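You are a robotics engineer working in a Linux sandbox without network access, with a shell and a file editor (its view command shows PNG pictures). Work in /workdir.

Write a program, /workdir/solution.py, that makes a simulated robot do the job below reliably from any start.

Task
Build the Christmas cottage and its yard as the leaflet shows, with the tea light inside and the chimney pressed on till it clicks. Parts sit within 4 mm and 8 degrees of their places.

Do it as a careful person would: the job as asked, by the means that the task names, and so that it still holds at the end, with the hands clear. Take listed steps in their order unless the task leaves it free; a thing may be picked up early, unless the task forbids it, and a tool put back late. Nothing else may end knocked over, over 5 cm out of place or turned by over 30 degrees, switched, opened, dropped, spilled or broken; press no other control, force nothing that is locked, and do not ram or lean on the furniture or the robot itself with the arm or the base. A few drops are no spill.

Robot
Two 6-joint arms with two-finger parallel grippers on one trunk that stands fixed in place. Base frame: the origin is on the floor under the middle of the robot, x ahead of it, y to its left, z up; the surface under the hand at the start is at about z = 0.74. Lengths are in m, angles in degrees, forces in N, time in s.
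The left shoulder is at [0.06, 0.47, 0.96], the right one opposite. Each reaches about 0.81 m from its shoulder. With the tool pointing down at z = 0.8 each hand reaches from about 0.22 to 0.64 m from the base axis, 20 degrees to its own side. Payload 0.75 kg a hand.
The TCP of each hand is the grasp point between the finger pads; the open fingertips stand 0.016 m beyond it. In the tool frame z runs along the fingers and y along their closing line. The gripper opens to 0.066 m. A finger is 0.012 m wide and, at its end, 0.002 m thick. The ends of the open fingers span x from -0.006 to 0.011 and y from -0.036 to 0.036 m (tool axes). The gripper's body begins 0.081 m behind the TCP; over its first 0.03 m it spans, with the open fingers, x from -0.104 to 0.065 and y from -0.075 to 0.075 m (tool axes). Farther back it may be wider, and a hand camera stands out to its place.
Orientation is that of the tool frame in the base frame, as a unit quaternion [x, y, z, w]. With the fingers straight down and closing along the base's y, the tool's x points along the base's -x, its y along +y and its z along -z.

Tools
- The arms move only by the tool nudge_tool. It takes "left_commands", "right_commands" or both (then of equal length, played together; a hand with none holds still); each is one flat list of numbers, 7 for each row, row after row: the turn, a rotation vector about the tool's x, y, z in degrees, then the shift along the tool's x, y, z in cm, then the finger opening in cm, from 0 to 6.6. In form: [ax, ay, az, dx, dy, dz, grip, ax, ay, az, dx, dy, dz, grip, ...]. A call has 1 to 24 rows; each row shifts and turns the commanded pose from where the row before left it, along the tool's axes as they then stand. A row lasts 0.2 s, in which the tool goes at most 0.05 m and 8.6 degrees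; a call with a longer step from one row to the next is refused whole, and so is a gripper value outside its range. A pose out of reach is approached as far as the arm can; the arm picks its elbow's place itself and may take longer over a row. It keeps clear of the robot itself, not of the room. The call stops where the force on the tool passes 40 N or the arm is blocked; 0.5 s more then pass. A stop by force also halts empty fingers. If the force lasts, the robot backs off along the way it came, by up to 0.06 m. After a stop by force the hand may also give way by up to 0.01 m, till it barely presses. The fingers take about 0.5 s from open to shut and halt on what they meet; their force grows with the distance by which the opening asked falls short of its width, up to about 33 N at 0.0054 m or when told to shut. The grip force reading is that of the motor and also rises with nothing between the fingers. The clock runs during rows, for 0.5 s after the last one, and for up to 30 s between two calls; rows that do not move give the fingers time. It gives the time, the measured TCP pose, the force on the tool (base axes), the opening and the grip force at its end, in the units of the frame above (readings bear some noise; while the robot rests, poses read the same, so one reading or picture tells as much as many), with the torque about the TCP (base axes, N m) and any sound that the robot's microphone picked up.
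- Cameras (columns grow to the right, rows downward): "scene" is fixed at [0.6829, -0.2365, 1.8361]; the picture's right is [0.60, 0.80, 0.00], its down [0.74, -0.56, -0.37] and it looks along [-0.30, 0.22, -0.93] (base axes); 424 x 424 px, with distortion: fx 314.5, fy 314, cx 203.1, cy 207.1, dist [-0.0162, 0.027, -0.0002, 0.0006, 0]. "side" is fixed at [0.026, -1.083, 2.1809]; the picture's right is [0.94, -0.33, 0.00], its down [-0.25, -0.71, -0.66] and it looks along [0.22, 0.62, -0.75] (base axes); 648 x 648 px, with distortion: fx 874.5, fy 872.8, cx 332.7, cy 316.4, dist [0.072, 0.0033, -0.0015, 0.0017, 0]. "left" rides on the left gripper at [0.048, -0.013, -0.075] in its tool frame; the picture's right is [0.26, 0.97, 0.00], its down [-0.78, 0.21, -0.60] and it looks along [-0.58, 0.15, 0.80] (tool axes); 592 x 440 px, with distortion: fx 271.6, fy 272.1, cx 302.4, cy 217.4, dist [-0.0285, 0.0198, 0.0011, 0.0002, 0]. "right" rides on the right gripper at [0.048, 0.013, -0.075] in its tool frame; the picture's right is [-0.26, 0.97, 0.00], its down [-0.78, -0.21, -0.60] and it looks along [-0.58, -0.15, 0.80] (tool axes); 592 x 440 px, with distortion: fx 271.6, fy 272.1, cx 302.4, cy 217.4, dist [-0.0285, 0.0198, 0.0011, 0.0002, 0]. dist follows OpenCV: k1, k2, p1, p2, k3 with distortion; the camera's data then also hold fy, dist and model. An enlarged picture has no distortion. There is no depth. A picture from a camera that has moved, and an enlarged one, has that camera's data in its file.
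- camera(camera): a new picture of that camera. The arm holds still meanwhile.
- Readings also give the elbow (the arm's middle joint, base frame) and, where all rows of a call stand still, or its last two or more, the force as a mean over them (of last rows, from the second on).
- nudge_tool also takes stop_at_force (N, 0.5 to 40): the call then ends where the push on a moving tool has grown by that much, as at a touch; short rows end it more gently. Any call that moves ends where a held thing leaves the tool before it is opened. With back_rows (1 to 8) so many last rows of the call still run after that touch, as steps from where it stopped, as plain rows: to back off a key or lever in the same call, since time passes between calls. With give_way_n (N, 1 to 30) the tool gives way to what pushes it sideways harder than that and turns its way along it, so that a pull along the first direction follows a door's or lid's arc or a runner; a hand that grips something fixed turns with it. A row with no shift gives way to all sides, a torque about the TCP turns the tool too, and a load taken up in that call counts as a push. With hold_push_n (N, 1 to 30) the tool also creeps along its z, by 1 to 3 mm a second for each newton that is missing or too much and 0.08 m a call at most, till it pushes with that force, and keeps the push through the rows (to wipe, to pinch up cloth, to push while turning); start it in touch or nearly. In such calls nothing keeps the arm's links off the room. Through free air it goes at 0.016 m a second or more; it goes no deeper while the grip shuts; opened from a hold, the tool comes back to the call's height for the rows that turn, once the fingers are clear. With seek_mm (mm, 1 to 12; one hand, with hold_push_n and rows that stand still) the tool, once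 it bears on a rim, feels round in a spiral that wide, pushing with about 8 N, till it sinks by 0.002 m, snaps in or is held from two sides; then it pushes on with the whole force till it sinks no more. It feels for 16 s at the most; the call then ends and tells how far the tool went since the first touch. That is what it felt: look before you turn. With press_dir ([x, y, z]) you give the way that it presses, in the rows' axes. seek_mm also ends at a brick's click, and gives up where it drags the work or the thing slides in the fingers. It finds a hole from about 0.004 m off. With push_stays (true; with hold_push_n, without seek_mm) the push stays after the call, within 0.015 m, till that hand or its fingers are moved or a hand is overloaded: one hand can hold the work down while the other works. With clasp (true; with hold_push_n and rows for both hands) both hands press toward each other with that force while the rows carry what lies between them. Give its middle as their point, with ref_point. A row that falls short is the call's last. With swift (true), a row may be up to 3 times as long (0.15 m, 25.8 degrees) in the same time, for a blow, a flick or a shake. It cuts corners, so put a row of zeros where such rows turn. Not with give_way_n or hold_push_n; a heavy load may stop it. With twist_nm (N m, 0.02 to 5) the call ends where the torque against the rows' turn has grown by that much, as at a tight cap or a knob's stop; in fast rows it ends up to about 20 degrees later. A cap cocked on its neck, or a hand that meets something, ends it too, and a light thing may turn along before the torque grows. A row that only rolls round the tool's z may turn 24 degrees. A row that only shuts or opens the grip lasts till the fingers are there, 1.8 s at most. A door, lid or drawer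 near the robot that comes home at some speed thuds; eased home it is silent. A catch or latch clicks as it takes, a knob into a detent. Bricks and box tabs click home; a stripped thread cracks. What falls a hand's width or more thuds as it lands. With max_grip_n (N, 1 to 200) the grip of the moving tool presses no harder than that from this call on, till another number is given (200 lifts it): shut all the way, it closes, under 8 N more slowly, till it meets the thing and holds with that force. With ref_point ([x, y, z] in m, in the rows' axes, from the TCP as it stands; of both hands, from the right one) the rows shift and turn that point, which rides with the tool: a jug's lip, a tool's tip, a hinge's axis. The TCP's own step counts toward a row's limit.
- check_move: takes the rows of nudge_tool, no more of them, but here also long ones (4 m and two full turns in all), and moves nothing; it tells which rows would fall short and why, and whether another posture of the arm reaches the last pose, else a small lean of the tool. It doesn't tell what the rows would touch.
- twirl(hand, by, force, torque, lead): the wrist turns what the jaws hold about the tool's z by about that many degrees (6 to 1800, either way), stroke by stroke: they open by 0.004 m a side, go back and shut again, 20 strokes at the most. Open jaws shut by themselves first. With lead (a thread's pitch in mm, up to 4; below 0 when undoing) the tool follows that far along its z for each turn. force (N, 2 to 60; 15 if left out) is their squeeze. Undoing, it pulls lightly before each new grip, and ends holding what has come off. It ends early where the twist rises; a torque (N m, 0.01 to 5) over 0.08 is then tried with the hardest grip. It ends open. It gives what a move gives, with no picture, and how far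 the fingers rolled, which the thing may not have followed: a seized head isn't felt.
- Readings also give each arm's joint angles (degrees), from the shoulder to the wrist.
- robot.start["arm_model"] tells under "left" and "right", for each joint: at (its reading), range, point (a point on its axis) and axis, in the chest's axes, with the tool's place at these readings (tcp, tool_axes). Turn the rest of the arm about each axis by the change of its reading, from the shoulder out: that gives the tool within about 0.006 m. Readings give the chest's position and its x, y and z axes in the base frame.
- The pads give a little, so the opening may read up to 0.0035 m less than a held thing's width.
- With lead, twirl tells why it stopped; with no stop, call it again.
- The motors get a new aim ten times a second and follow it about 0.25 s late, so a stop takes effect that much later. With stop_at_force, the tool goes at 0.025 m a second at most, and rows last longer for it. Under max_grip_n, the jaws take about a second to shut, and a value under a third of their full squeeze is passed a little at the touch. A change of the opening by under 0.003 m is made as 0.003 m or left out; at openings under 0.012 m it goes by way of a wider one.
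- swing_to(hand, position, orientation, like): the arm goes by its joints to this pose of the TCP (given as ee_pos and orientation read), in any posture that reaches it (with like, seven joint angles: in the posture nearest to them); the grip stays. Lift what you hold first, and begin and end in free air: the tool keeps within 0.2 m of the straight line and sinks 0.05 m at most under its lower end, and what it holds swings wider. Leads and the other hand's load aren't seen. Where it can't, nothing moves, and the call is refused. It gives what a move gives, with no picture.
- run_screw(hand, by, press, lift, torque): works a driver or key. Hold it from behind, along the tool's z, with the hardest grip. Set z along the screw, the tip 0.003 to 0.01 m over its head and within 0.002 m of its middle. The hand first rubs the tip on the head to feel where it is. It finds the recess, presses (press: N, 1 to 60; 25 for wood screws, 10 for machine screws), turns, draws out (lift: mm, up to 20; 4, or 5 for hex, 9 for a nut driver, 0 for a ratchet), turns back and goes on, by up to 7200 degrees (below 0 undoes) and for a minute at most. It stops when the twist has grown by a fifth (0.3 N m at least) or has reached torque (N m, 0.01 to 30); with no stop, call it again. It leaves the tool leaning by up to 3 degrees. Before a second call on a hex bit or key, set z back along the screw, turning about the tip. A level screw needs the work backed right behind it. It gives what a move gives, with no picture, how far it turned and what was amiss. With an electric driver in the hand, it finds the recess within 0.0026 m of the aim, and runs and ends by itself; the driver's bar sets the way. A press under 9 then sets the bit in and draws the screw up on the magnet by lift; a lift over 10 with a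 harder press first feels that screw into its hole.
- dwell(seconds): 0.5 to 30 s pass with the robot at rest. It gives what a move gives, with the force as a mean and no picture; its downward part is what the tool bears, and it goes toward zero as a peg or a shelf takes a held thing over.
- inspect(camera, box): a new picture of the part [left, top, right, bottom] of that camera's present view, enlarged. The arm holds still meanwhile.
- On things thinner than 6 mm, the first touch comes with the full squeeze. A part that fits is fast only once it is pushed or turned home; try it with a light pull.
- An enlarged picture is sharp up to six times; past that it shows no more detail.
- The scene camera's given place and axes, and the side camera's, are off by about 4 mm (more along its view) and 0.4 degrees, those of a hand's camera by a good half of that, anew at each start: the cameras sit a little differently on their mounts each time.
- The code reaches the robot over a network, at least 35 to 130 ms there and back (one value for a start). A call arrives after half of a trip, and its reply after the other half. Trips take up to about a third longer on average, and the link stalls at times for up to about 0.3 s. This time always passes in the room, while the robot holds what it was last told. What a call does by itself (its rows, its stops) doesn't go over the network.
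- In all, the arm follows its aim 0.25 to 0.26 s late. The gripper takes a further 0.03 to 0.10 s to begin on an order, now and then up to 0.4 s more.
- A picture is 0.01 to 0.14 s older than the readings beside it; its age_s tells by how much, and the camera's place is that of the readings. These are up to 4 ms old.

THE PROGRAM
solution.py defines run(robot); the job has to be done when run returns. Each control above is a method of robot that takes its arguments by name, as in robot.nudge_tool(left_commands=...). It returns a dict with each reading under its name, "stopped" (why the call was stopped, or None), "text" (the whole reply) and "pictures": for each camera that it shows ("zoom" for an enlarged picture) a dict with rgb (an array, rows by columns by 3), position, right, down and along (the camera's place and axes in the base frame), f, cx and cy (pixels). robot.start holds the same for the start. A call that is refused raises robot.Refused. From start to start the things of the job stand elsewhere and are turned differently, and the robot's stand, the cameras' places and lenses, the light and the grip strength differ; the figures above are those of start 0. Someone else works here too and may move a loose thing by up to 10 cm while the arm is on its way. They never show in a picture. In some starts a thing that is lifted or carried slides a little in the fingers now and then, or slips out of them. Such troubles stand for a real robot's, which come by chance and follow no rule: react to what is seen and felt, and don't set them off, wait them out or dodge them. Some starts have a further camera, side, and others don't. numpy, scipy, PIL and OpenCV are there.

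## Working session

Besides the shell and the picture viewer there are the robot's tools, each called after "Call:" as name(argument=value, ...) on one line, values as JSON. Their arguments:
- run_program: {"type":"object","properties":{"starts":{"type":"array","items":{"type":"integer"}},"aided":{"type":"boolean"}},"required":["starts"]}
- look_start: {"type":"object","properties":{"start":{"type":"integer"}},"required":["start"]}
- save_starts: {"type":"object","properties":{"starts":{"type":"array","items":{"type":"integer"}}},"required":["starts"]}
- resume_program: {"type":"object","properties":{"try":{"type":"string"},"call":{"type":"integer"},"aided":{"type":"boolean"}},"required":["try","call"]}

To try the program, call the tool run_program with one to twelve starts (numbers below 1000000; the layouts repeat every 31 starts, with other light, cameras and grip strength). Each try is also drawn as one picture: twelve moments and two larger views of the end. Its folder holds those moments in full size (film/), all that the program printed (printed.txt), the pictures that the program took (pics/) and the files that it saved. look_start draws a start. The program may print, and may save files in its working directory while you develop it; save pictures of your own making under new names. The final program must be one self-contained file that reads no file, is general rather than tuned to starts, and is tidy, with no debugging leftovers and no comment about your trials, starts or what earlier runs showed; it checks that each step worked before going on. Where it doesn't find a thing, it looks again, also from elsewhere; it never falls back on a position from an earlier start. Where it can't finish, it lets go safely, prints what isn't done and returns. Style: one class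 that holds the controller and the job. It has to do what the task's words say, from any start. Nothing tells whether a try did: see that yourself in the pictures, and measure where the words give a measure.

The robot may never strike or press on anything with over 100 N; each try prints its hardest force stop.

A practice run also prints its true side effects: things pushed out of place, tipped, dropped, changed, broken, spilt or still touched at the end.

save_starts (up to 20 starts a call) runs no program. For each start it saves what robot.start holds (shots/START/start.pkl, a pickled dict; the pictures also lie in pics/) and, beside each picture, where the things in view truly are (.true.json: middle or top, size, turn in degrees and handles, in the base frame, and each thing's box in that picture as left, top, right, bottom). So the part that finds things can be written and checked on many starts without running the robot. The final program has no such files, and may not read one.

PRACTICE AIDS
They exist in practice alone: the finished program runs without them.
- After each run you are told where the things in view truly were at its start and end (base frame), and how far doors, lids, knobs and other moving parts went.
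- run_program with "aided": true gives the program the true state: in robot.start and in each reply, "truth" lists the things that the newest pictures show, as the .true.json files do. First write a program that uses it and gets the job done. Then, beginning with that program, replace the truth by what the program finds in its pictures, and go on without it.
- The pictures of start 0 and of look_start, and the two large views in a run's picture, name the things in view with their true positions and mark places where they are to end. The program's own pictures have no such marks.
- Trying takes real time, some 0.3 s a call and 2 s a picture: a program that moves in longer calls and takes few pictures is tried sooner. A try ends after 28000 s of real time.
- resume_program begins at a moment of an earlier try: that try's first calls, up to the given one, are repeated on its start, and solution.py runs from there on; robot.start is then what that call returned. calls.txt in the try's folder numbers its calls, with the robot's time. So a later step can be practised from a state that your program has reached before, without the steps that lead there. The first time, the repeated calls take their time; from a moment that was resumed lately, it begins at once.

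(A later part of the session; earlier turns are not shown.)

```bash
cd /workdir && cat src/a_geom.py src/b_shapes.py
```

```text
"""Builds the Christmas cottage kit with two arms."""
from types import SimpleNamespace as Record

import cv2
import numpy as np
from scipy import linalg, ndimage
from scipy.spatial import ConvexHull
from scipy.spatial.transform import Rotation

MM = 0.001
DEG = np.pi / 180
X, Y, Z = np.eye(3)


# ---------------------------------------------------------------- poses

def turn(vector):
    """The rotation matrix of a rotation vector."""
    return cv2.Rodrigues(np.asarray(vector, float))[0]


def turn_of(matrix):
    """The rotation vector of a rotation matrix."""
    return Rotation.from_matrix(matrix).as_rotvec()


def pose(rotation=None, position=(0, 0, 0)):
    result = np.eye(4)
    if rotation is not None:
        result[:3, :3] = rotation
    result[:3, 3] = position
    return result


def flat(x, y, z=0.0, yaw=0.0):
    """An upright pose, from millimetres and degrees."""
    return pose(turn(Z * yaw * DEG), np.array([x, y, z]) * MM)


def inverse(frame):
    return pose(frame[:3, :3].T, -frame[:3, :3].T @ frame[:3, 3])


def carry(frame, points):
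    return np.asarray(points) @ frame[:3, :3].T + frame[:3, 3]


def shifted(frame, by):
    return pose(frame[:3, :3], frame[:3, 3] + by)


def twisted(frame, twist):
    """The frame shifted by twist[:3] and turned about its own origin by twist[3:]."""
    return pose(turn(twist[3:]) @ frame[:3, :3], frame[:3, 3] + twist[:3])


def twist_between(first, second):
    return np.r_[second[:3, 3] - first[:3, 3], turn_of(second[:3, :3] @ first[:3, :3].T)]


def norm(vector):
    return np.linalg.norm(vector, axis=-1)


def unit(vector):
    return vector / (norm(vector)[..., None] + 1e-12)


def tip_over(first, second):
    """The shortest rotation that takes one direction into another."""
    axis = np.cross(first, second)
    return turn(unit(axis) * np.arctan2(norm(axis), first @ second))


def lever(offset):
    """The matrix that refers a twist to a point which lies at this offset."""
    result = np.eye(6)
    result[:3, 3:] = np.cross(np.eye(3), offset).T
    return result


def both(rotation):
    """The matrix that turns both halves of a twist."""
    return np.kron(np.eye(2), rotation)


def between(first, second, share):
    return twisted(first, share * twist_between(first, second))


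def yaw_of(frame):
    return np.arctan2(frame[1, 0], frame[0, 0])


# ---------------------------------------------------------------- the arms' kinematics

SIDE = {"left": 1, "right": -1}
UPPER_ARM = np.array([0.05955, 0, 0.3])
FOREARM, HAND = 0.3, 0.1997
JOINT_LOW = np.array([-175, -104, 2, -175, -105, -175]) * DEG
JOINT_HIGH = np.array([175, 70, 178, 175, 126, 175]) * DEG
DOWN = np.diag([-1.0, 1.0, -1.0])


def shoulder(hand):
    return np.array([0.06, 0.47 * SIDE[hand], 0.96])


def chain(hand, joints):
    """The tool's pose, and each joint's point and axis."""
    upward = -SIDE[hand] * Z
    rotation, position, points, axes = np.eye(3), shoulder(hand), [], []
    for angle, axis, link in zip(joints, (upward, Y, Y, upward, Y, upward),
                                 (0 * Z, UPPER_ARM, FOREARM * Z, 0 * Z, 0 * Z, HAND * Z)):
        points.append(position)
        axes.append(rotation @ axis)
        rotation = rotation @ turn(axis * angle)
        position = position + rotation @ link
    return pose(rotation, position), np.array(points), np.array(axes)


def tool_at(hand, joints):
    return chain(hand, joints)[0]


def joints_for(hand, tool):
    """The elbow-up joint angles for a tool pose, or None where it is too far."""
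    sign, upper = -SIDE[hand], norm(UPPER_ARM)
    wrist = tool[:3, 3] - HAND * tool[:3, 2] - shoulder(hand)
    cosine = (wrist @ wrist - upper ** 2 - FOREARM ** 2) / (2 * upper * FOREARM)
    if abs(cosine) > 1:
        return None
    bend, crank = np.arccos(cosine), np.arctan2(UPPER_ARM[0], UPPER_ARM[2])
    waist = np.arctan2(wrist[1], wrist[0])
    lift = (np.arctan2(norm(wrist[:2]), wrist[2]) - crank
            - np.arctan2(FOREARM * np.sin(bend), upper + FOREARM * cosine))
    rest = (turn(Z * waist) @ turn(Y * (lift + bend + crank))).T @ tool[:3, :3]
    return np.array([sign * waist, lift, bend + crank, sign * np.arctan2(rest[1, 2], rest[0, 2]),
                     np.arccos(np.clip(rest[2, 2], -1, 1)), sign * np.arctan2(rest[2, 1], -rest[2, 0])])


# ---------------------------------------------------------------- shapes, in millimetres

COLOURS = {
    "hand": (56, 56, 56), "table": (110, 122, 110), "board": (148, 132, 112), "snow": (198, 198, 198),
    "floor": (189, 167, 134), "stone": (153, 148, 142), "hole": (33, 33, 33), "brass": (174, 150, 108),
    "walnut": (87, 68, 59), "pane": (165, 136, 82), "door": (98, 46, 40), "slate": (91, 102, 94),
    "pine": (150, 128, 98), "wax": (200, 198, 188), "flame": (190, 162, 100), "brick": (128, 70, 58),
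    "iron": (58, 57, 58), "tip": (52, 52, 52), "green": (60, 76, 62), "pink": (140, 94, 92), "red": (102, 54, 52),
    "board side": (92, 78, 64), "snow side": (135, 135, 135),
}
MATERIAL = {name: index for index, name in enumerate(COLOURS)}
PALETTE = np.array(list(COLOURS.values()), float)
BRISTLY = [MATERIAL[name] for name in ("green", "pink", "red")]


def solid(material, corners, traced=True):
    """A convex body: its bounding planes, its triangles, and points along its edges."""
    corners = np.asarray(corners, float) * MM
    hull = ConvexHull(corners)
    _, first, face = np.unique(np.round(hull.equations, 6) + 0.0, axis=0, return_index=True, return_inverse=True)
    planes, marks = hull.equations[first], []
    for index, triangle in enumerate(hull.simplices):
        for corner, other in enumerate(hull.neighbors[index]):
            if other > index and face[other] != face[index]:
                start, end = corners[np.delete(triangle, corner)]
                length = norm(end - start)
                count = int(np.ceil(length / (1.5 * MM)))
                marks += [np.r_[start + (end - start) * (step + 0.5) / count, (end - start) / length,
                                planes[face[index], :3], planes[face[other], :3], length / count,
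                                MATERIAL[material]] for step in range(count)]
    low, high = corners.min(0), corners.max(0)
    return Record(material=MATERIAL[material], planes=planes, corners=corners[hull.vertices], low=low, high=high,
                  middle=(low + high) / 2, radius=norm(corners - (low + high) / 2).max(), marks=np.array(marks),
                  triangles=corners[hull.simplices], normals=hull.equations[:, :3], area=hull.area, traced=traced)


def outside(body, points):
    """About how far points lie outside a convex body."""
    return (points @ body.planes[:, :3].T + body.planes[:, 3]).max(-1)


def patches(solids, count=240):
    """Samples of the outer surface, as rows of: point, normal times area, material."""
    rows, random, whole = [], np.random.default_rng(0), sum(body.area for body in solids)
    for body in solids:
        number = max(int(count * body.area / whole), 4)
        sizes = np.cumsum(norm(np.cross(*np.diff(body.triangles, axis=1).transpose(1, 0, 2))))
        chosen = np.searchsorted(sizes, (np.arange(number) + 0.5) / number * sizes[-1])
        points = np.einsum("nk,nkd->nd", random.dirichlet(np.ones(3), number), body.triangles[chosen])
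        bare = np.all([outside(other, points + 0.05 * MM * body.normals[chosen]) > 0 for other in solids], 0)
        rows.append(np.c_[points, body.normals[chosen] * body.area / number, np.full(number, body.material)][bare])
    return np.vstack(rows)


def box(material, xs, ys, zs, traced=True):
    return solid(material, [(x, y, z) for x in xs for y in ys for z in zs], traced)


def lathe(material, profile, x=0.0, y=0.0, sides=24):
    """A body of revolution, from (radius, height) pairs."""
    angles = (np.arange(sides) + 0.5) * 2 * np.pi / sides
    return solid(material, [(x + r * np.cos(a), y + r * np.sin(a), z) for r, z in profile for a in angles])


def ball(material, radius, height):
    return lathe(material, [(radius * np.cos(a), height + radius * np.sin(a)) for a in np.arange(-80, 81, 16) * DEG])


def peg(radius, x=0.0, material="pine"):
    return lathe(material, [(radius - 1, -12), (radius, -11), (radius, 0)], x, sides=16)


def bore(radius, x, y):
    return lathe("hole", [(radius, 0), (radius, 0.1)], x, y, sides=16)


def socket(x, y):
    return box("hole", (x - 5.2, x + 5.2), (y - 5.2, y + 5.2), (0, 0.1))


def slab(material, outline, thickness):
    """A flat body, from its outline in x and z."""
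    return solid(material, [(x, side * thickness / 2, z) for x, z in outline for side in (-1, 1)])


def shape(*solids):
    marks = np.vstack([body.marks for body in solids if body.traced] or [np.zeros((0, 14))])
    skin = np.vstack([body.corners for body in solids] + [body.marks[:, :3] for body in solids])
    skin = skin[np.unique(np.round(skin / (3 * MM)), axis=0, return_index=True)[1]]
    middle = (skin.min(0) + skin.max(0)) / 2
    return Record(solids=solids, points=marks[:, 0:3], along=marks[:, 3:6], faces=(marks[:, 6:9], marks[:, 9:12]),
                  length=marks[:, 12], material=marks[:, 13].astype(int),
                  lot=np.arange(len(marks)) * 0.6180339887 % 1, skin=skin, middle=middle,
                  radius=norm(skin - middle).max(), middles=np.array([body.middle for body in solids]),
                  radii=np.array([body.radius for body in solids]), patches=patches(solids))


def plate(material, outline, thickness):
    """A board. Its sides are in shade, and only the edges of its top are sharp."""
    return (solid(material, [(x, y, z) for x, y in outline for z in (-0.1, 0)]),
            solid(material + " side", [(x, y, z) for x, y in outline for z in (-thickness, -0.1)], False))


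def window(x, z, width, height):
    return [box(material, (x - width / 2 + rim, x + width / 2 - rim), (-depth, depth),
                (z - height / 2 + rim, z + height / 2 - rim)) for material, rim, depth in (("iron", 0, 2.1), ("pane", 1, 2.2))]


def flange(xs, ys):
    """A strip beside a post's groove, whose mouth flares."""
    return solid("walnut", [(x, y, z) for x in xs for y in ys for z in (0, 65)]
                 + [(np.sign(x) * max(abs(x), 4.4), np.sign(y) * max(abs(y), 4.4), 70) for x in xs for y in ys])


def tree(colour, radius, height):
    return shape(peg(3.5), lathe("pine", [(11, 0), (11, 13)]), lathe("pine", [(2, 13), (2, 18)], sides=6),
                 lathe(colour, [(0.87 * radius, 18), (1.5, height)]))


SOCKETS = [(-53, -2), (53, -2), (53, 72), (-53, 72)]
YARD_HOLES = {"green tree": (-103, 62), "pink tree": (-100, -20), "red tree": (103, 55),
              "snowman": (92, -35), "lamp": (-35, -48)}
BOARD_HOLES = {"green tree": (-90, 95), "pink tree": (-5, 95), "red tree": (80, 95),
               "snowman": (-15, 0), "lamp": (-90, 0)}
OUTLINE = [(sx * x, sy * y) for x, y in ((130, 94), (122, 102)) for sx in (-1, 1) for sy in (-1, 1)]
SQUARE = [(x, y) for x in (-135, 135) for y in (-140, 140)]
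STONE = [(10.3 * np.sin(a), -8 * np.cos(a)) for a in np.arange(7) * 2 * np.pi / 7]

FINGER = np.array([(x, y, z) for xs, ys, z in (((-3, 10), (-0.5, 2.5), 17.5), ((-19, 24), (2, 21), -32),
                                               ((-26, 33), (3, 29), -58), ((-22, 28), (3, 29), -90))
                   for x in xs for y in ys])
FINGERTIP = np.array([(-1.2, 0, 17.2), (8.8, 0, 17.2), (-1.2, 1.4, 17.2), (8.8, 1.4, 17.2),
                      (-17.3, 4.2, -30), (22.3, 4.2, -30), (-17.3, 19.8, -30), (18.75, 19.8, -30)])


def fingertip(side):
    body = solid("tip", FINGERTIP * [1, side, 1])
    body.marks = body.marks[body.marks[:, 2] > -24 * MM]
    return shape(body)


SHAPES = {
    "finger": shape(solid("hand", FINGER, False)),
    "other finger": shape(solid("hand", FINGER * [1, -1, 1], False)),
    "fingertip": fingertip(1), "other fingertip": fingertip(-1),
    "palm": shape(box("hand", (-28, 30), (-76, 76), (-135, -81), False),
                  box("hand", (-106, -28), (-25, 25), (-165, -88), False),
                  box("hand", (-35, 35), (-36, 36), (-240, -135), False)),
    "lens": shape(box("hand", (30, 67), (-29, 29), (-102, -68), False)),
    "forearm": shape(box("hand", (-32, 32), (-32, 32), (-330, 30), False)),
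    "backdrop": shape(box("table", (-900, 900), (-900, 900), (200, 220), False)),
    "base": shape(
        *plate("snow", OUTLINE, 20),
        box("floor", (-44, 44), (7, 63), (0, 0.1)),
        lathe("brass", [(23.5, 0), (23.5, 5)], 0, 35),
        *[solid("stone", [(x + u, y + v, z) for u, v in STONE for z in (0, 0.1)])
          for x, y in ((2, -20), (-2, -42), (2, -64), (-2, -86))],
        *[socket(x, y) for x, y in SOCKETS],
        *[bore(3.8, x, y) for x, y in YARD_HOLES.values()],
        *[bore(3.4, x, -86) for x in (-86, -30, 30, 86)]),
    "rack": shape(*plate("board", SQUARE, 18), *[socket(x, -110) for x in (-100, -34, 32, 98)]),
    "board": shape(*plate("board", SQUARE, 18),
                   *[bore(3.8, x, y) for x, y in BOARD_HOLES.values()],
                   *[bore(3.4, x, y) for x in (47, 103) for y in (-50, -105)]),
    "post": shape(box("walnut", (-9, 4), (-9, 4), (0, 70)), flange((4, 9), (-9, -2.4)), flange((-9, -2.4), (4, 9)),
                  flange((2.4, 9), (2.4, 9)), box("pine", (-4.9, 4.9), (-4.9, 4.9), (-15, 0))),
    "gable": shape(slab("snow", [(-32, 0), (32, 0), (32, 80), (0, 108), (-32, 80)], 4),
                   *window(0, 42, 18, 24), *window(0, 82, 12, 14)),
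    "window wall": shape(box("snow", (-48, 48), (-2, 2), (0, 70)),
                         *[body for x in (-28, 0, 28) for body in window(x, 37.5, 16.5, 24.5)]),
    "door wall": shape(box("snow", (-48, 48), (-2, 2), (0, 70)), box("door", (-11, 11), (-3, 3), (1, 48)),
                       *[body for x in (-29, 29) for body in window(x, 37.5, 16.5, 24.5)]),
    "roof": shape(*[solid("slate", [(x, side * y, z) for x in (-70, 70) for y, z in ((58.2, 0), (60.5, 2.8), (0, 50.5), (0, 45.5))])
                    for side in (-1, 1)],
                  box("walnut", (-70, 70), (-7, 7), (45.5, 60.5)), lathe("pine", [(3.5, 60.5), (3.5, 71), (2.5, 72)], sides=16)),
    "chimney": shape(lathe("brick", [(8.5, 0), (8.5, 26.5)]), lathe("snow", [(10.5, 26.5), (10.5, 31)])),
    "tea light": shape(lathe("wax", [(19, 0), (19, 18)]),
                       lathe("flame", [(3, 18), (4.3, 24), (1, 36)], sides=12)),
    "green tree": tree("green", 21, 105), "red tree": tree("red", 19, 85), "pink tree": tree("pink", 17, 68),
    "snowman": shape(peg(3.5), ball("snow", 16, 15), ball("snow", 11.5, 38), lathe("red", [(10.5, 28), (10.5, 32)]),
                     lathe("iron", [(11, 47), (11, 49)]), lathe("iron", [(7, 49), (7.5, 60)])),
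    "lamp": shape(peg(3.5, material="iron"), lathe("iron", [(8, 0), (7, 13), (3, 18)]),
                  lathe("iron", [(2.7, 18), (2.7, 61)], sides=12), lathe("flame", [(6.2, 61), (7.6, 76)]),
                  lathe("iron", [(9.5, 76), (9.5, 78), (1.5, 85)])),
    "fence": shape(*[box("pine", (x - 4.5, x + 4.5), (-4.5, 4.5), (0, 36)) for x in (-28, 28)],
                   *[slab("pine", [(x - 3.5, 3), (x + 3.5, 3), (x + 3.5, 30), (x, 35), (x - 3.5, 30)], 6) for x in (-14, 0, 14)],
                   *[box("pine", (-36, 36), (-1.5, 1.5), (z - 2, z + 2)) for z in (10, 23)],
                   peg(3, -28), peg(3, 28)),
}


def thing(kind, frame, name=None):
    return Record(kind=kind, name=name or kind, shape=SHAPES[kind], pose=frame)


def fixture(body):
    """A part of the room. Only the points of other things are tried against it."""
    return Record(kind="room", name="room", pose=np.eye(4), shape=Record(
        solids=[body], skin=body.corners, middle=body.middle, radius=body.radius, middles=body.middle[None],
        radii=np.array([body.radius])))


def moved(item, frame):
    return Record(kind=item.kind, name=item.name, shape=item.shape, pose=frame)


def fingers(tool, opening):
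    return [thing("finger", tool @ pose(None, Y * opening / 2)),
            thing("other finger", tool @ pose(None, -Y * opening / 2))]


def arm_things(hand, tool, opening):
    """The fingers, the palm, the forearm and the camera of an arm whose tool is there."""
    wrist = tool[:3, 3] - HAND * tool[:3, 2]
    joints = joints_for(hand, tool)
    elbow = shoulder(hand) if joints is None else chain(hand, joints)[1][2]
    return fingers(tool, opening) + [thing("palm", tool), thing("forearm", pose(tip_over(Z, unit(wrist - elbow)), wrist)),
                                     thing("lens", tool)]


def gap(first, second, limit):
    """About how far apart two groups of things are, up to a limit."""
    for one in first:
        for other in second:
            if (norm(carry(one.pose, one.shape.middle) - carry(other.pose, other.shape.middle))
                    > one.shape.radius + other.shape.radius + limit):
                continue
            for hull, probe in ((one, other), (other, one)):
                points = carry(inverse(hull.pose) @ probe.pose, probe.shape.skin)
                low, high = points.min(0), points.max(0)
                for body in hull.shape.solids:
                    if np.all(low < body.high + limit) and np.all(high > body.low - limit):
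                        near = points[np.all((points < body.high + limit) & (points > body.low - limit), 1)]
                        if len(near):
                            limit = min(limit, outside(body, near).min())
                            if limit <= 0:
                                return limit
    return limit
```

```bash
cd /workdir && cat src/c_vision.py
```

```text
# ---------------------------------------------------------------- seeing

def view_of(picture):
    """A picture with its camera's data. The pose's axes are right, down and along."""
    left, _, right = np.linalg.svd(np.array([picture["right"], picture["down"], picture["along"]]).T)
    return Record(rgb=np.asarray(picture["rgb"], np.float32), pose=pose(left @ right, picture["position"]),
                  focal=np.array([picture["f"], picture.get("fy", picture["f"])]),
                  centre=np.array([picture["cx"], picture["cy"]]), dist=np.array(picture["dist"]) if "dist" in picture else None,
                  size=np.array(np.shape(picture["rgb"])[1::-1]), hands=[])


def project(view, points):
    local = (points - view.pose[:3, 3]) @ view.pose[:3, :3]
    plane = local[..., :2] / np.maximum(local[..., 2:], 1e-4)
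    if view.dist is not None:
        k1, k2, p1, p2, k3 = view.dist
        x, y = plane[..., 0], plane[..., 1]
        r = np.minimum(x * x + y * y, 2.5)
        gain = 1 + r * (k1 + r * (k2 + r * k3))
        plane = np.stack([x * gain + 2 * p1 * x * y + p2 * (r + 2 * x * x),
                          y * gain + 2 * p2 * x * y + p1 * (r + 2 * y * y)], -1)
    return plane * view.focal + view.centre


def in_view(view, pixels, border=2):
    return np.all((pixels >= border) & (pixels <= view.size - 1 - border), -1)


def colours_at(image, pixels):
    """Interpolated colours at an array of pixels with at least two leading dimensions."""
    rows = np.ascontiguousarray(np.clip(pixels, -9, 9999).reshape(len(pixels), -1, 2), np.float32)
    return cv2.remap(image, rows, None, cv2.INTER_LINEAR,
                     borderMode=cv2.BORDER_REPLICATE).reshape(pixels.shape[:-1] + image.shape[2:])


def cast(things, eye, rays):
    """How far each ray goes, and the material that it meets (-1 for none)."""
    depth, material = np.full(len(rays), np.inf), np.full(len(rays), -1)
    for item in things:
        toward = carry(item.pose, item.shape.middle) - eye
        passing = np.flatnonzero(toward @ toward - (rays @ toward) ** 2 < (item.shape.radius + 0.003) ** 2)
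        if not len(passing):
            continue
        origin, local = carry(inverse(item.pose), eye), rays[passing] @ item.pose[:3, :3]
        toward = item.shape.middles - origin
        near = (toward ** 2).sum(1)[:, None] - (toward @ local.T) ** 2 < item.shape.radii[:, None] ** 2
        for index in np.flatnonzero(near.any(1)):
            body, chosen = item.shape.solids[index], passing[near[index]]
            slope = body.planes[:, :3] @ local[near[index]].T
            reach = -(body.planes[:, :3] @ origin + body.planes[:, 3])[:, None] / np.where(np.abs(slope) < 1e-9, 1e-9, slope)
            enter = np.where(slope < 0, reach, -np.inf).max(0)
            leave = np.where(slope >= 0, reach, np.inf).min(0)
            hit = (enter < leave) & (enter > 0) & (enter < depth[chosen])
            depth[chosen[hit]], material[chosen[hit]] = enter[hit], body.material
    return depth, material


def outline(view, things, targets, spacing=4.0):
    """Points on the targets' visible edges, with the colours to be expected on their two sides."""
    eye, found = view.pose[:3, 3], []
    for index, item in enumerate(targets):
        model = item.shape
        sight = carry(inverse(item.pose), eye) - model.points
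        front = [(face * sight).sum(1) > 0 for face in model.faces]
        seen = model.length * norm(np.cross(model.along, unit(sight))) * view.focal[0] / norm(sight)
        keep = (front[0] != front[1]) & (model.lot * spacing < seen)
        found.append(np.c_[carry(item.pose, model.points[keep]), model.along[keep] @ item.pose[:3, :3].T,
                           model.material[keep], np.full(keep.sum(), index)])
    found = np.vstack(found)
    found = found[in_view(view, project(view, found[:, :3]), 4) & ((found[:, :3] - eye) @ view.pose[:3, 2] > 0.02)]
    points, own = found[:, :3], found[:, 6].astype(int)
    distance, rays = norm(points - eye), unit(points - eye)
    across = unit(np.cross(rays, found[:, 3:6]))
    step = 1.2 / view.focal[0] * across
    depth, material = cast(things + view.hands, eye, unit(np.vstack([rays - step, rays + step, rays - 3 * step, rays + 3 * step, rays])))
    depth, material = depth.reshape(5, -1), material.reshape(5, -1)
    expected = PALETTE[material[:2]]
    contrast = np.log(expected[1] + 20) - np.log(expected[0] + 20)
    keep = ((material[:2] == own).any(0) & (material[:4] > 0).all(0) & (norm(contrast) > 0.12)
            & (depth[4] > distance - 1.5 * MM))
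    points = points - np.outer(own == MATERIAL["hole"], Z * 1.2 * MM)
    pixel = np.maximum(distance / view.focal[0], np.isin(own, BRISTLY) * MM)
    return Record(points=points[keep], across=across[keep], pixel=pixel[keep], contrast=contrast[keep],
                  step=(expected[1] - expected[0])[keep], owner=found[keep, 7].astype(int))


def edge_slopes(edges, targets, directions):
    """How far the targets' twists take each edge point along a direction of its own."""
    origins = np.array([item.pose[:3, 3] for item in targets])[edges.owner]
    slopes = np.zeros((len(origins), len(targets), 6))
    slopes[np.arange(len(origins)), edges.owner] = np.c_[directions, np.cross(edges.points - origins, directions)]
    return slopes.reshape(len(origins), 6 * len(targets))


def find_edges(view, edges, reach):
    """For each edge point: how many pixels across it the picture's edge lies, and how sure that is."""
    pixels = project(view, edges.points)
    stride = project(view, edges.points + edges.across * edges.pixel[:, None]) - pixels
    sideways = stride[:, ::-1] * [1, -1]
    offsets = np.arange(-np.ceil(reach) - 4, np.ceil(reach) + 4.1, 0.5)
    grid = (pixels[:, None, None] + offsets[:, None, None] * stride[:, None, None]
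            + np.array([-1.2, 0, 1.2])[:, None] * sideways[:, None, None])
    profile = colours_at(view.rgb, grid).mean(2)
    slope = 2 * ndimage.gaussian_filter1d(profile, 1.8, axis=1, order=1, mode="nearest")
    relative = slope / (ndimage.gaussian_filter1d(profile, 3, axis=1, mode="nearest") + 20)
    agreeing = (relative * unit(edges.contrast)[:, None]).sum(2)
    strength = (agreeing - 0.4 * np.sqrt(np.maximum((relative ** 2).sum(2) - agreeing ** 2, 0)))
    strength = np.clip(strength / (0.14 * norm(edges.contrast)[:, None]), 0, 1)
    rise = (slope * unit(edges.step)[:, None]).sum(2)
    peak = (rise >= np.roll(rise, 1, 1)) & (rise > np.roll(rise, -1, 1)) & (np.abs(offsets) <= reach)
    share = np.clip(rise / np.maximum((rise * peak).max(1, keepdims=True), 1e-6), 0, 1)
    merit = peak * strength * np.sqrt(share) * np.exp(-(offsets / reach) ** 2)
    rows, best = np.arange(len(pixels)), np.clip(merit.argmax(1), 1, len(offsets) - 2)
    low, top, high = (rise[rows, best + shift] for shift in (-1, 0, 1))
    offset = offsets[best] + 0.25 * np.clip((high - low) / np.maximum(2 * top - low - high, 1e-6), -1, 1)
    return offset, strength[rows, best] ** 2 * (merit[rows, best] > 0.1) * in_view(view, pixels, 3)


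def align(views, others, targets, spread, start, reaches):
    """Twists the targets, within their joint covariance, till their edges lie on the pictures' edges.

    Gives the twists, their new covariance, and for each target how many edge points were to be seen and found.
    """
    stiffness, change = linalg.block_diag(np.linalg.inv(spread), 1 / 0.3 ** 2), np.r_[start, 0]
    for reach in reaches:
        placed = [moved(item, twisted(item.pose, twist)) for item, twist in zip(targets, change[:-1].reshape(-1, 6))]
        rows = [np.zeros((0, len(change) + 3))]
        for view in views:
            edges = outline(view, others + placed, placed)
            if len(edges.points):
                slopes = edge_slopes(edges, placed, edges.across / edges.pixel[:, None])
                offset, sure = find_edges(view, edges, reach)
                rows.append(np.c_[slopes, np.sign(edges.step.sum(1)), offset + slopes @ change[:-1], sure, edges.owner])
        rows = np.vstack(rows)
        slopes, (offset, sure, owner) = rows[:, :-3], rows[:, -3:].T
        for width in np.geomspace(reach, max(reach / 4, 1.0), 5):
            weight = sure / (1 + ((offset - slopes @ change) / width) ** 2) ** 2 / (1.5 * width) ** 2
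            system = slopes.T @ (slopes * weight[:, None]) + stiffness
            change = np.linalg.solve(system, slopes.T @ (weight * offset))
    hits = (sure > 0.1) & (np.abs(offset - slopes @ change) < 1.6)
    seen, found = (np.bincount(owner.astype(int), weights, len(targets)) for weights in (None, hits))
    return Record(change=change[:-1], spread=np.linalg.inv(system)[:-1, :-1], seen=seen, found=found)


def search(view, others, targets, spread, trials=3000):
    """The targets' twists, within their joint covariance, at which their edges agree best with the picture."""
    edges = outline(view, others + targets, targets)
    if len(edges.points) < 6:
        return np.zeros(len(spread))
    edges = Record(**{name: values[::len(edges.points) // 250 + 1] for name, values in vars(edges).items()})
    root = np.linalg.cholesky(spread)
    slopes = edge_slopes(edges, targets, edges.across / edges.pixel[:, None]) @ root
    power, axes = np.linalg.eigh(slopes.T @ slopes / len(slopes))
    sizes = np.sqrt(np.maximum(power[-6:], 1e-9))
    axes, pixels = root @ axes[:, -6:] / sizes, project(view, edges.points)
    rates = np.stack([project(view, edges.points + MM * axis) - pixels for axis in np.eye(3)], -1) / MM
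    drift = np.stack([edge_slopes(edges, targets, rates[:, row]) @ axes for row in (0, 1)], 1)
    stride = np.einsum("nij,nj->ni", rates, edges.across * edges.pixel[:, None])
    spans, best, step = 3 * sizes, np.zeros((1, 6)), np.inf
    while step > 2 and spans.max() > 3:
        step = 2.0
        while np.prod(2 * (spans // step) + 1) * len(best) > trials:
            step *= 1.1
        tries = (best[:, None] + lattice(*zip(np.eye(6) * step, (spans // step).astype(int)))).reshape(-1, 6)
        image = np.log(cv2.GaussianBlur(view.rgb, (0, 0), 0.7 * step) + 20)
        places = pixels + (drift @ tries.T).transpose(2, 0, 1)
        rise = colours_at(image, places + 1.2 * step * stride) - colours_at(image, places - 1.2 * step * stride)
        agreeing = (rise * unit(edges.contrast)).sum(2)
        other = np.sqrt(np.maximum((rise ** 2).sum(2) - agreeing ** 2, 0))
        scores = np.clip((agreeing - 0.7 * other) / (0.6 * norm(edges.contrast)), 0, 1).mean(1)
        best = tries[np.argsort(-scores * np.exp(-norm(tries / sizes) ** 2 / 80))[:4]]
        spans = np.minimum(spans, 0.7 * step)
    return axes @ best[0]


def lattice(*steps):
    """All sums of whole multiples of some twists, each given as (twist, greatest multiple)."""
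    counts = np.meshgrid(*[np.arange(-count, count + 1) for _, count in steps])
    return sum(count.reshape(-1, 1) * np.asarray(twist) for count, (twist, _) in zip(counts, steps))


def spread_of(shift, angle):
    """A covariance, from millimetres and degrees (each one number or one for each axis)."""
    return np.diag(np.r_[np.ones(3) * shift * MM, np.ones(3) * angle * DEG] ** 2)



# ---------------------------------------------------------------- finding things by their colours

HUE_AXES = np.array([[0.333, 0.333, 0.333], [0.707, 0, -0.707], [-0.408, 0.816, -0.408]], np.float32)
BEARINGS = unit(Rotation.create_group("I").apply([0.3, 0.15, 1]))


def evidence(view, things, step=2):
    """For each material: how much better it explains each pixel than the known things do, from -1 to 1."""
    pixels = np.stack(np.meshgrid(*[np.arange(0.0, size, step) for size in view.size]), -1)
    lens = np.array([[view.focal[0], 0, view.centre[0]], [0, view.focal[1], view.centre[1]], [0, 0, 1]])
    plane = cv2.undistortPoints(pixels.reshape(-1, 1, 2), lens, view.dist)[:, 0]
    depth, material = (values.reshape(pixels.shape[:2]) for values in
                       cast(things + view.hands, view.pose[:3, 3], unit(np.c_[plane, np.ones(len(plane))]) @ view.pose[:3, :3].T))
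    colour, palette = np.log(cv2.GaussianBlur(view.rgb, (0, 0), 0.8)[::step, ::step] + 20), np.log(PALETTE + 20, dtype=np.float32)
    green = np.where(material > 0, colour @ [-1, 2, -1], -1)
    table = np.median(colour[green > np.percentile(green[material > 0], 82)], axis=0)
    colour, palette = (colour - table + palette[MATERIAL["table"]]) @ HUE_AXES.T, palette @ HUE_AXES.T
    light, warmth, verdure = (colour[..., axis, None] - palette[:, axis] for axis in range(3))
    tinge = (warmth ** 2 + verdure ** 2) / (0.025 + 0.15 * norm(palette[:, 1:])) ** 2
    own_light, own_tinge = (np.take_along_axis(values, np.maximum(material, 0)[..., None], -1)[..., 0] for values in (light, tinge))
    plain = (material > 0) * np.exp(-own_tinge / 2 - (own_light / 0.4) ** 2)
    shade = ndimage.gaussian_filter(plain * own_light, 15) / (ndimage.gaussian_filter(plain, 15) + 0.02)
    cost = np.log1p(((light - shade[..., None]) / 0.22) ** 2 + tinge)
    known = np.full(depth.shape, 2.2)
    for index in np.unique(material[material > 0]):
        known = np.where(ndimage.maximum_filter(material == index, 5), np.minimum(known, cost[..., index]), known)
    gain = np.clip(known[..., None] - cost, -1, 1)
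    gain[cost[..., MATERIAL["hand"]] < known] *= 0.2
    return Record(view=view, step=step, gain=gain, cost=cost, 
                  depth=np.where(ndimage.maximum_filter(material == 0, 7) | (material < 0), 0, depth))


def cells(proof, points):
    """Where points lie in the evidence, and whether they are in plain view there."""
    pixels = project(proof.view, points)
    column, row = np.moveaxis((np.clip(pixels, 0, proof.view.size - 2) / proof.step + 0.5).astype(int), -1, 0)
    return row, column, in_view(proof.view, pixels) & (norm(points - proof.view.pose[:3, 3]) < proof.depth[row, column] + 0.01)


def surface_of(members, most=400):
    """Samples of some things' surface about its middle, in the first one's frame, and from which bearings they show."""
    members = [moved(member, inverse(members[0].pose) @ member.pose) for member in members]
    rows = np.vstack([np.c_[carry(member.pose, rows[:, :3]), rows[:, 3:6] @ member.pose[:3, :3].T, rows[:, 6]]
                      for member in members for rows in [member.shape.patches]])
    marks = np.cumsum(norm(rows[:, 3:6]) ** 0.5)
    chosen, counts = np.unique(np.searchsorted(marks, np.linspace(0, marks[-1], most)), return_counts=True)
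    points, areas = rows[chosen, :3], rows[chosen, 3:6] * (counts / norm(rows[chosen, 3:6]) ** 0.5 * marks[-1] / most)[:, None]
    bare = [(cast(members, eye, unit(points - eye))[0] > norm(points - eye) - 2 * MM) | (areas @ eye < 0) for eye in 2 * BEARINGS]
    middle = np.average(points, 0, norm(areas))
    return Record(middle=middle, points=points - middle, areas=areas, material=rows[chosen, 6].astype(int), bare=np.array(bare))


def fitness(proofs, surface, turns, places, every=1, least=-1):
    """For each pose of a surface: the area that speaks for it less that which speaks against, and all that shows."""
    points = surface.points[::every] @ turns.transpose(0, 2, 1) + places[:, None]
    scores, areas = 0, 0
    for proof in proofs:
        toward = np.einsum("nij,ni->nj", turns, unit(proof.view.pose[:3, 3] - places))
        row, column, plain = cells(proof, points)
        area = np.maximum(toward @ surface.areas[::every].T, 0) * (plain & surface.bare[(toward @ BEARINGS.T).argmax(1), ::every])
        scores = scores + (area * np.maximum(proof.gain[row, column, surface.material[::every]], least)).sum(1)
        areas = areas + area.sum(1)
    return scores, areas


def ground(supports, points):
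    """The height of the table or the board under each point."""
    height = np.zeros(points.shape[:-1])
    for item in supports:
        top, local = item.shape.solids[0], carry(inverse(item.pose), points)[..., :2]
        over = np.all((local > top.low[:2]) & (local < top.high[:2]), -1)
        height = np.maximum(height, over * (item.pose[2, 3] + top.high[2]))
    return height


def likely_poses(proofs, members, supports, region, stances, least):
    """The most likely poses of a thing that rests somewhere in a region, best first, each with its score."""
    random, model, surface = np.random.default_rng(0), members[0].shape, surface_of(members)
    skin = model.skin[np.r_[np.unique((model.skin @ BEARINGS.T).argmax(0)), 0:len(model.skin):len(model.skin) // 30]]
    skin, pace = skin - surface.middle, max(model.radius / 6, 6 * MM)

    def rated(turns, spots, sinks, every=1):
        spots = np.c_[spots, np.zeros(len(spots))]
        points = skin @ turns.transpose(0, 2, 1) + spots[:, None]
        floor = ground(supports, spots)
        spots[:, 2] = (ground(supports, points) - points[..., 2]).max(1) - sinks
        scores, areas = fitness(proofs, surface, turns, spots, every, least)
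        perched = np.where(turns[:, 2, 2] > 0.9999, 0.012, spots[:, 2] - floor)
        return spots, scores - 5 * perched * np.abs(scores), scores / (areas + 1e-9)

    grid = np.stack(np.meshgrid(*[np.arange(low, high, pace) for low, high in region], [0], indexing="ij"), -1).squeeze(2)
    grid[..., 2] = ground(supports, grid) + min(-skin[:, 2].min(), 0.025)
    rough, _ = fitness(proofs, surface, np.tile(np.eye(3), (grid.size // 3, 1, 1)), grid.reshape(-1, 3), 8, 0)
    rough = ndimage.gaussian_filter(rough.reshape(grid.shape[:2]), 1).ravel()
    found, grid, faint = [], grid.reshape(-1, 3)[:, :2], 0.3 * rough.max()
    for _ in range(10):
        if rough.max() <= faint:
            break
        peak = grid[rough.argmax()]
        rough[norm(grid - peak) < 2.6 * pace] = 0
        turns, sinks = (np.repeat(values, 8, 0) for values in stances)
        spots = peak + random.normal(size=(len(turns), 2)) * pace
        scores = rated(turns, spots, sinks, 4)[1].reshape(-1, 8)
        ranking = np.argsort(-scores.max(1))
        best = np.union1d(ranking[:8], ranking[stances[0][ranking, 2, 2] > 0.9999][:2])
        best, rows = 8 * best + scores[best].argmax(1), 24 * np.arange(len(best))
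        for scale in np.geomspace(1.2, 0.12, 9):
            turns, spots, sinks = (np.repeat(values[best], 24, 0) for values in (turns, spots, sinks))
            noise = random.normal(size=(len(turns), 5)) * scale * (np.arange(len(turns)) % 24 > 0)[:, None]
            noise[:, 2:4] *= turns[:, 2:, 2] < 0.9999
            turns, spots = Rotation.from_rotvec(noise[:, 2:] * 12 * DEG).as_matrix() @ turns, spots + noise[:, :2] * pace
            places, scores, shares = rated(turns, spots, sinks, 2 if scale > 0.4 else 1)
            best = rows + scores.reshape(-1, 24).argmax(1)
        found += [Record(pose=pose(turns[row], places[row] - turns[row] @ surface.middle), score=scores[row], share=shares[row])
                  for row in best]
    return sorted(found, key=lambda option: -option.score)
```

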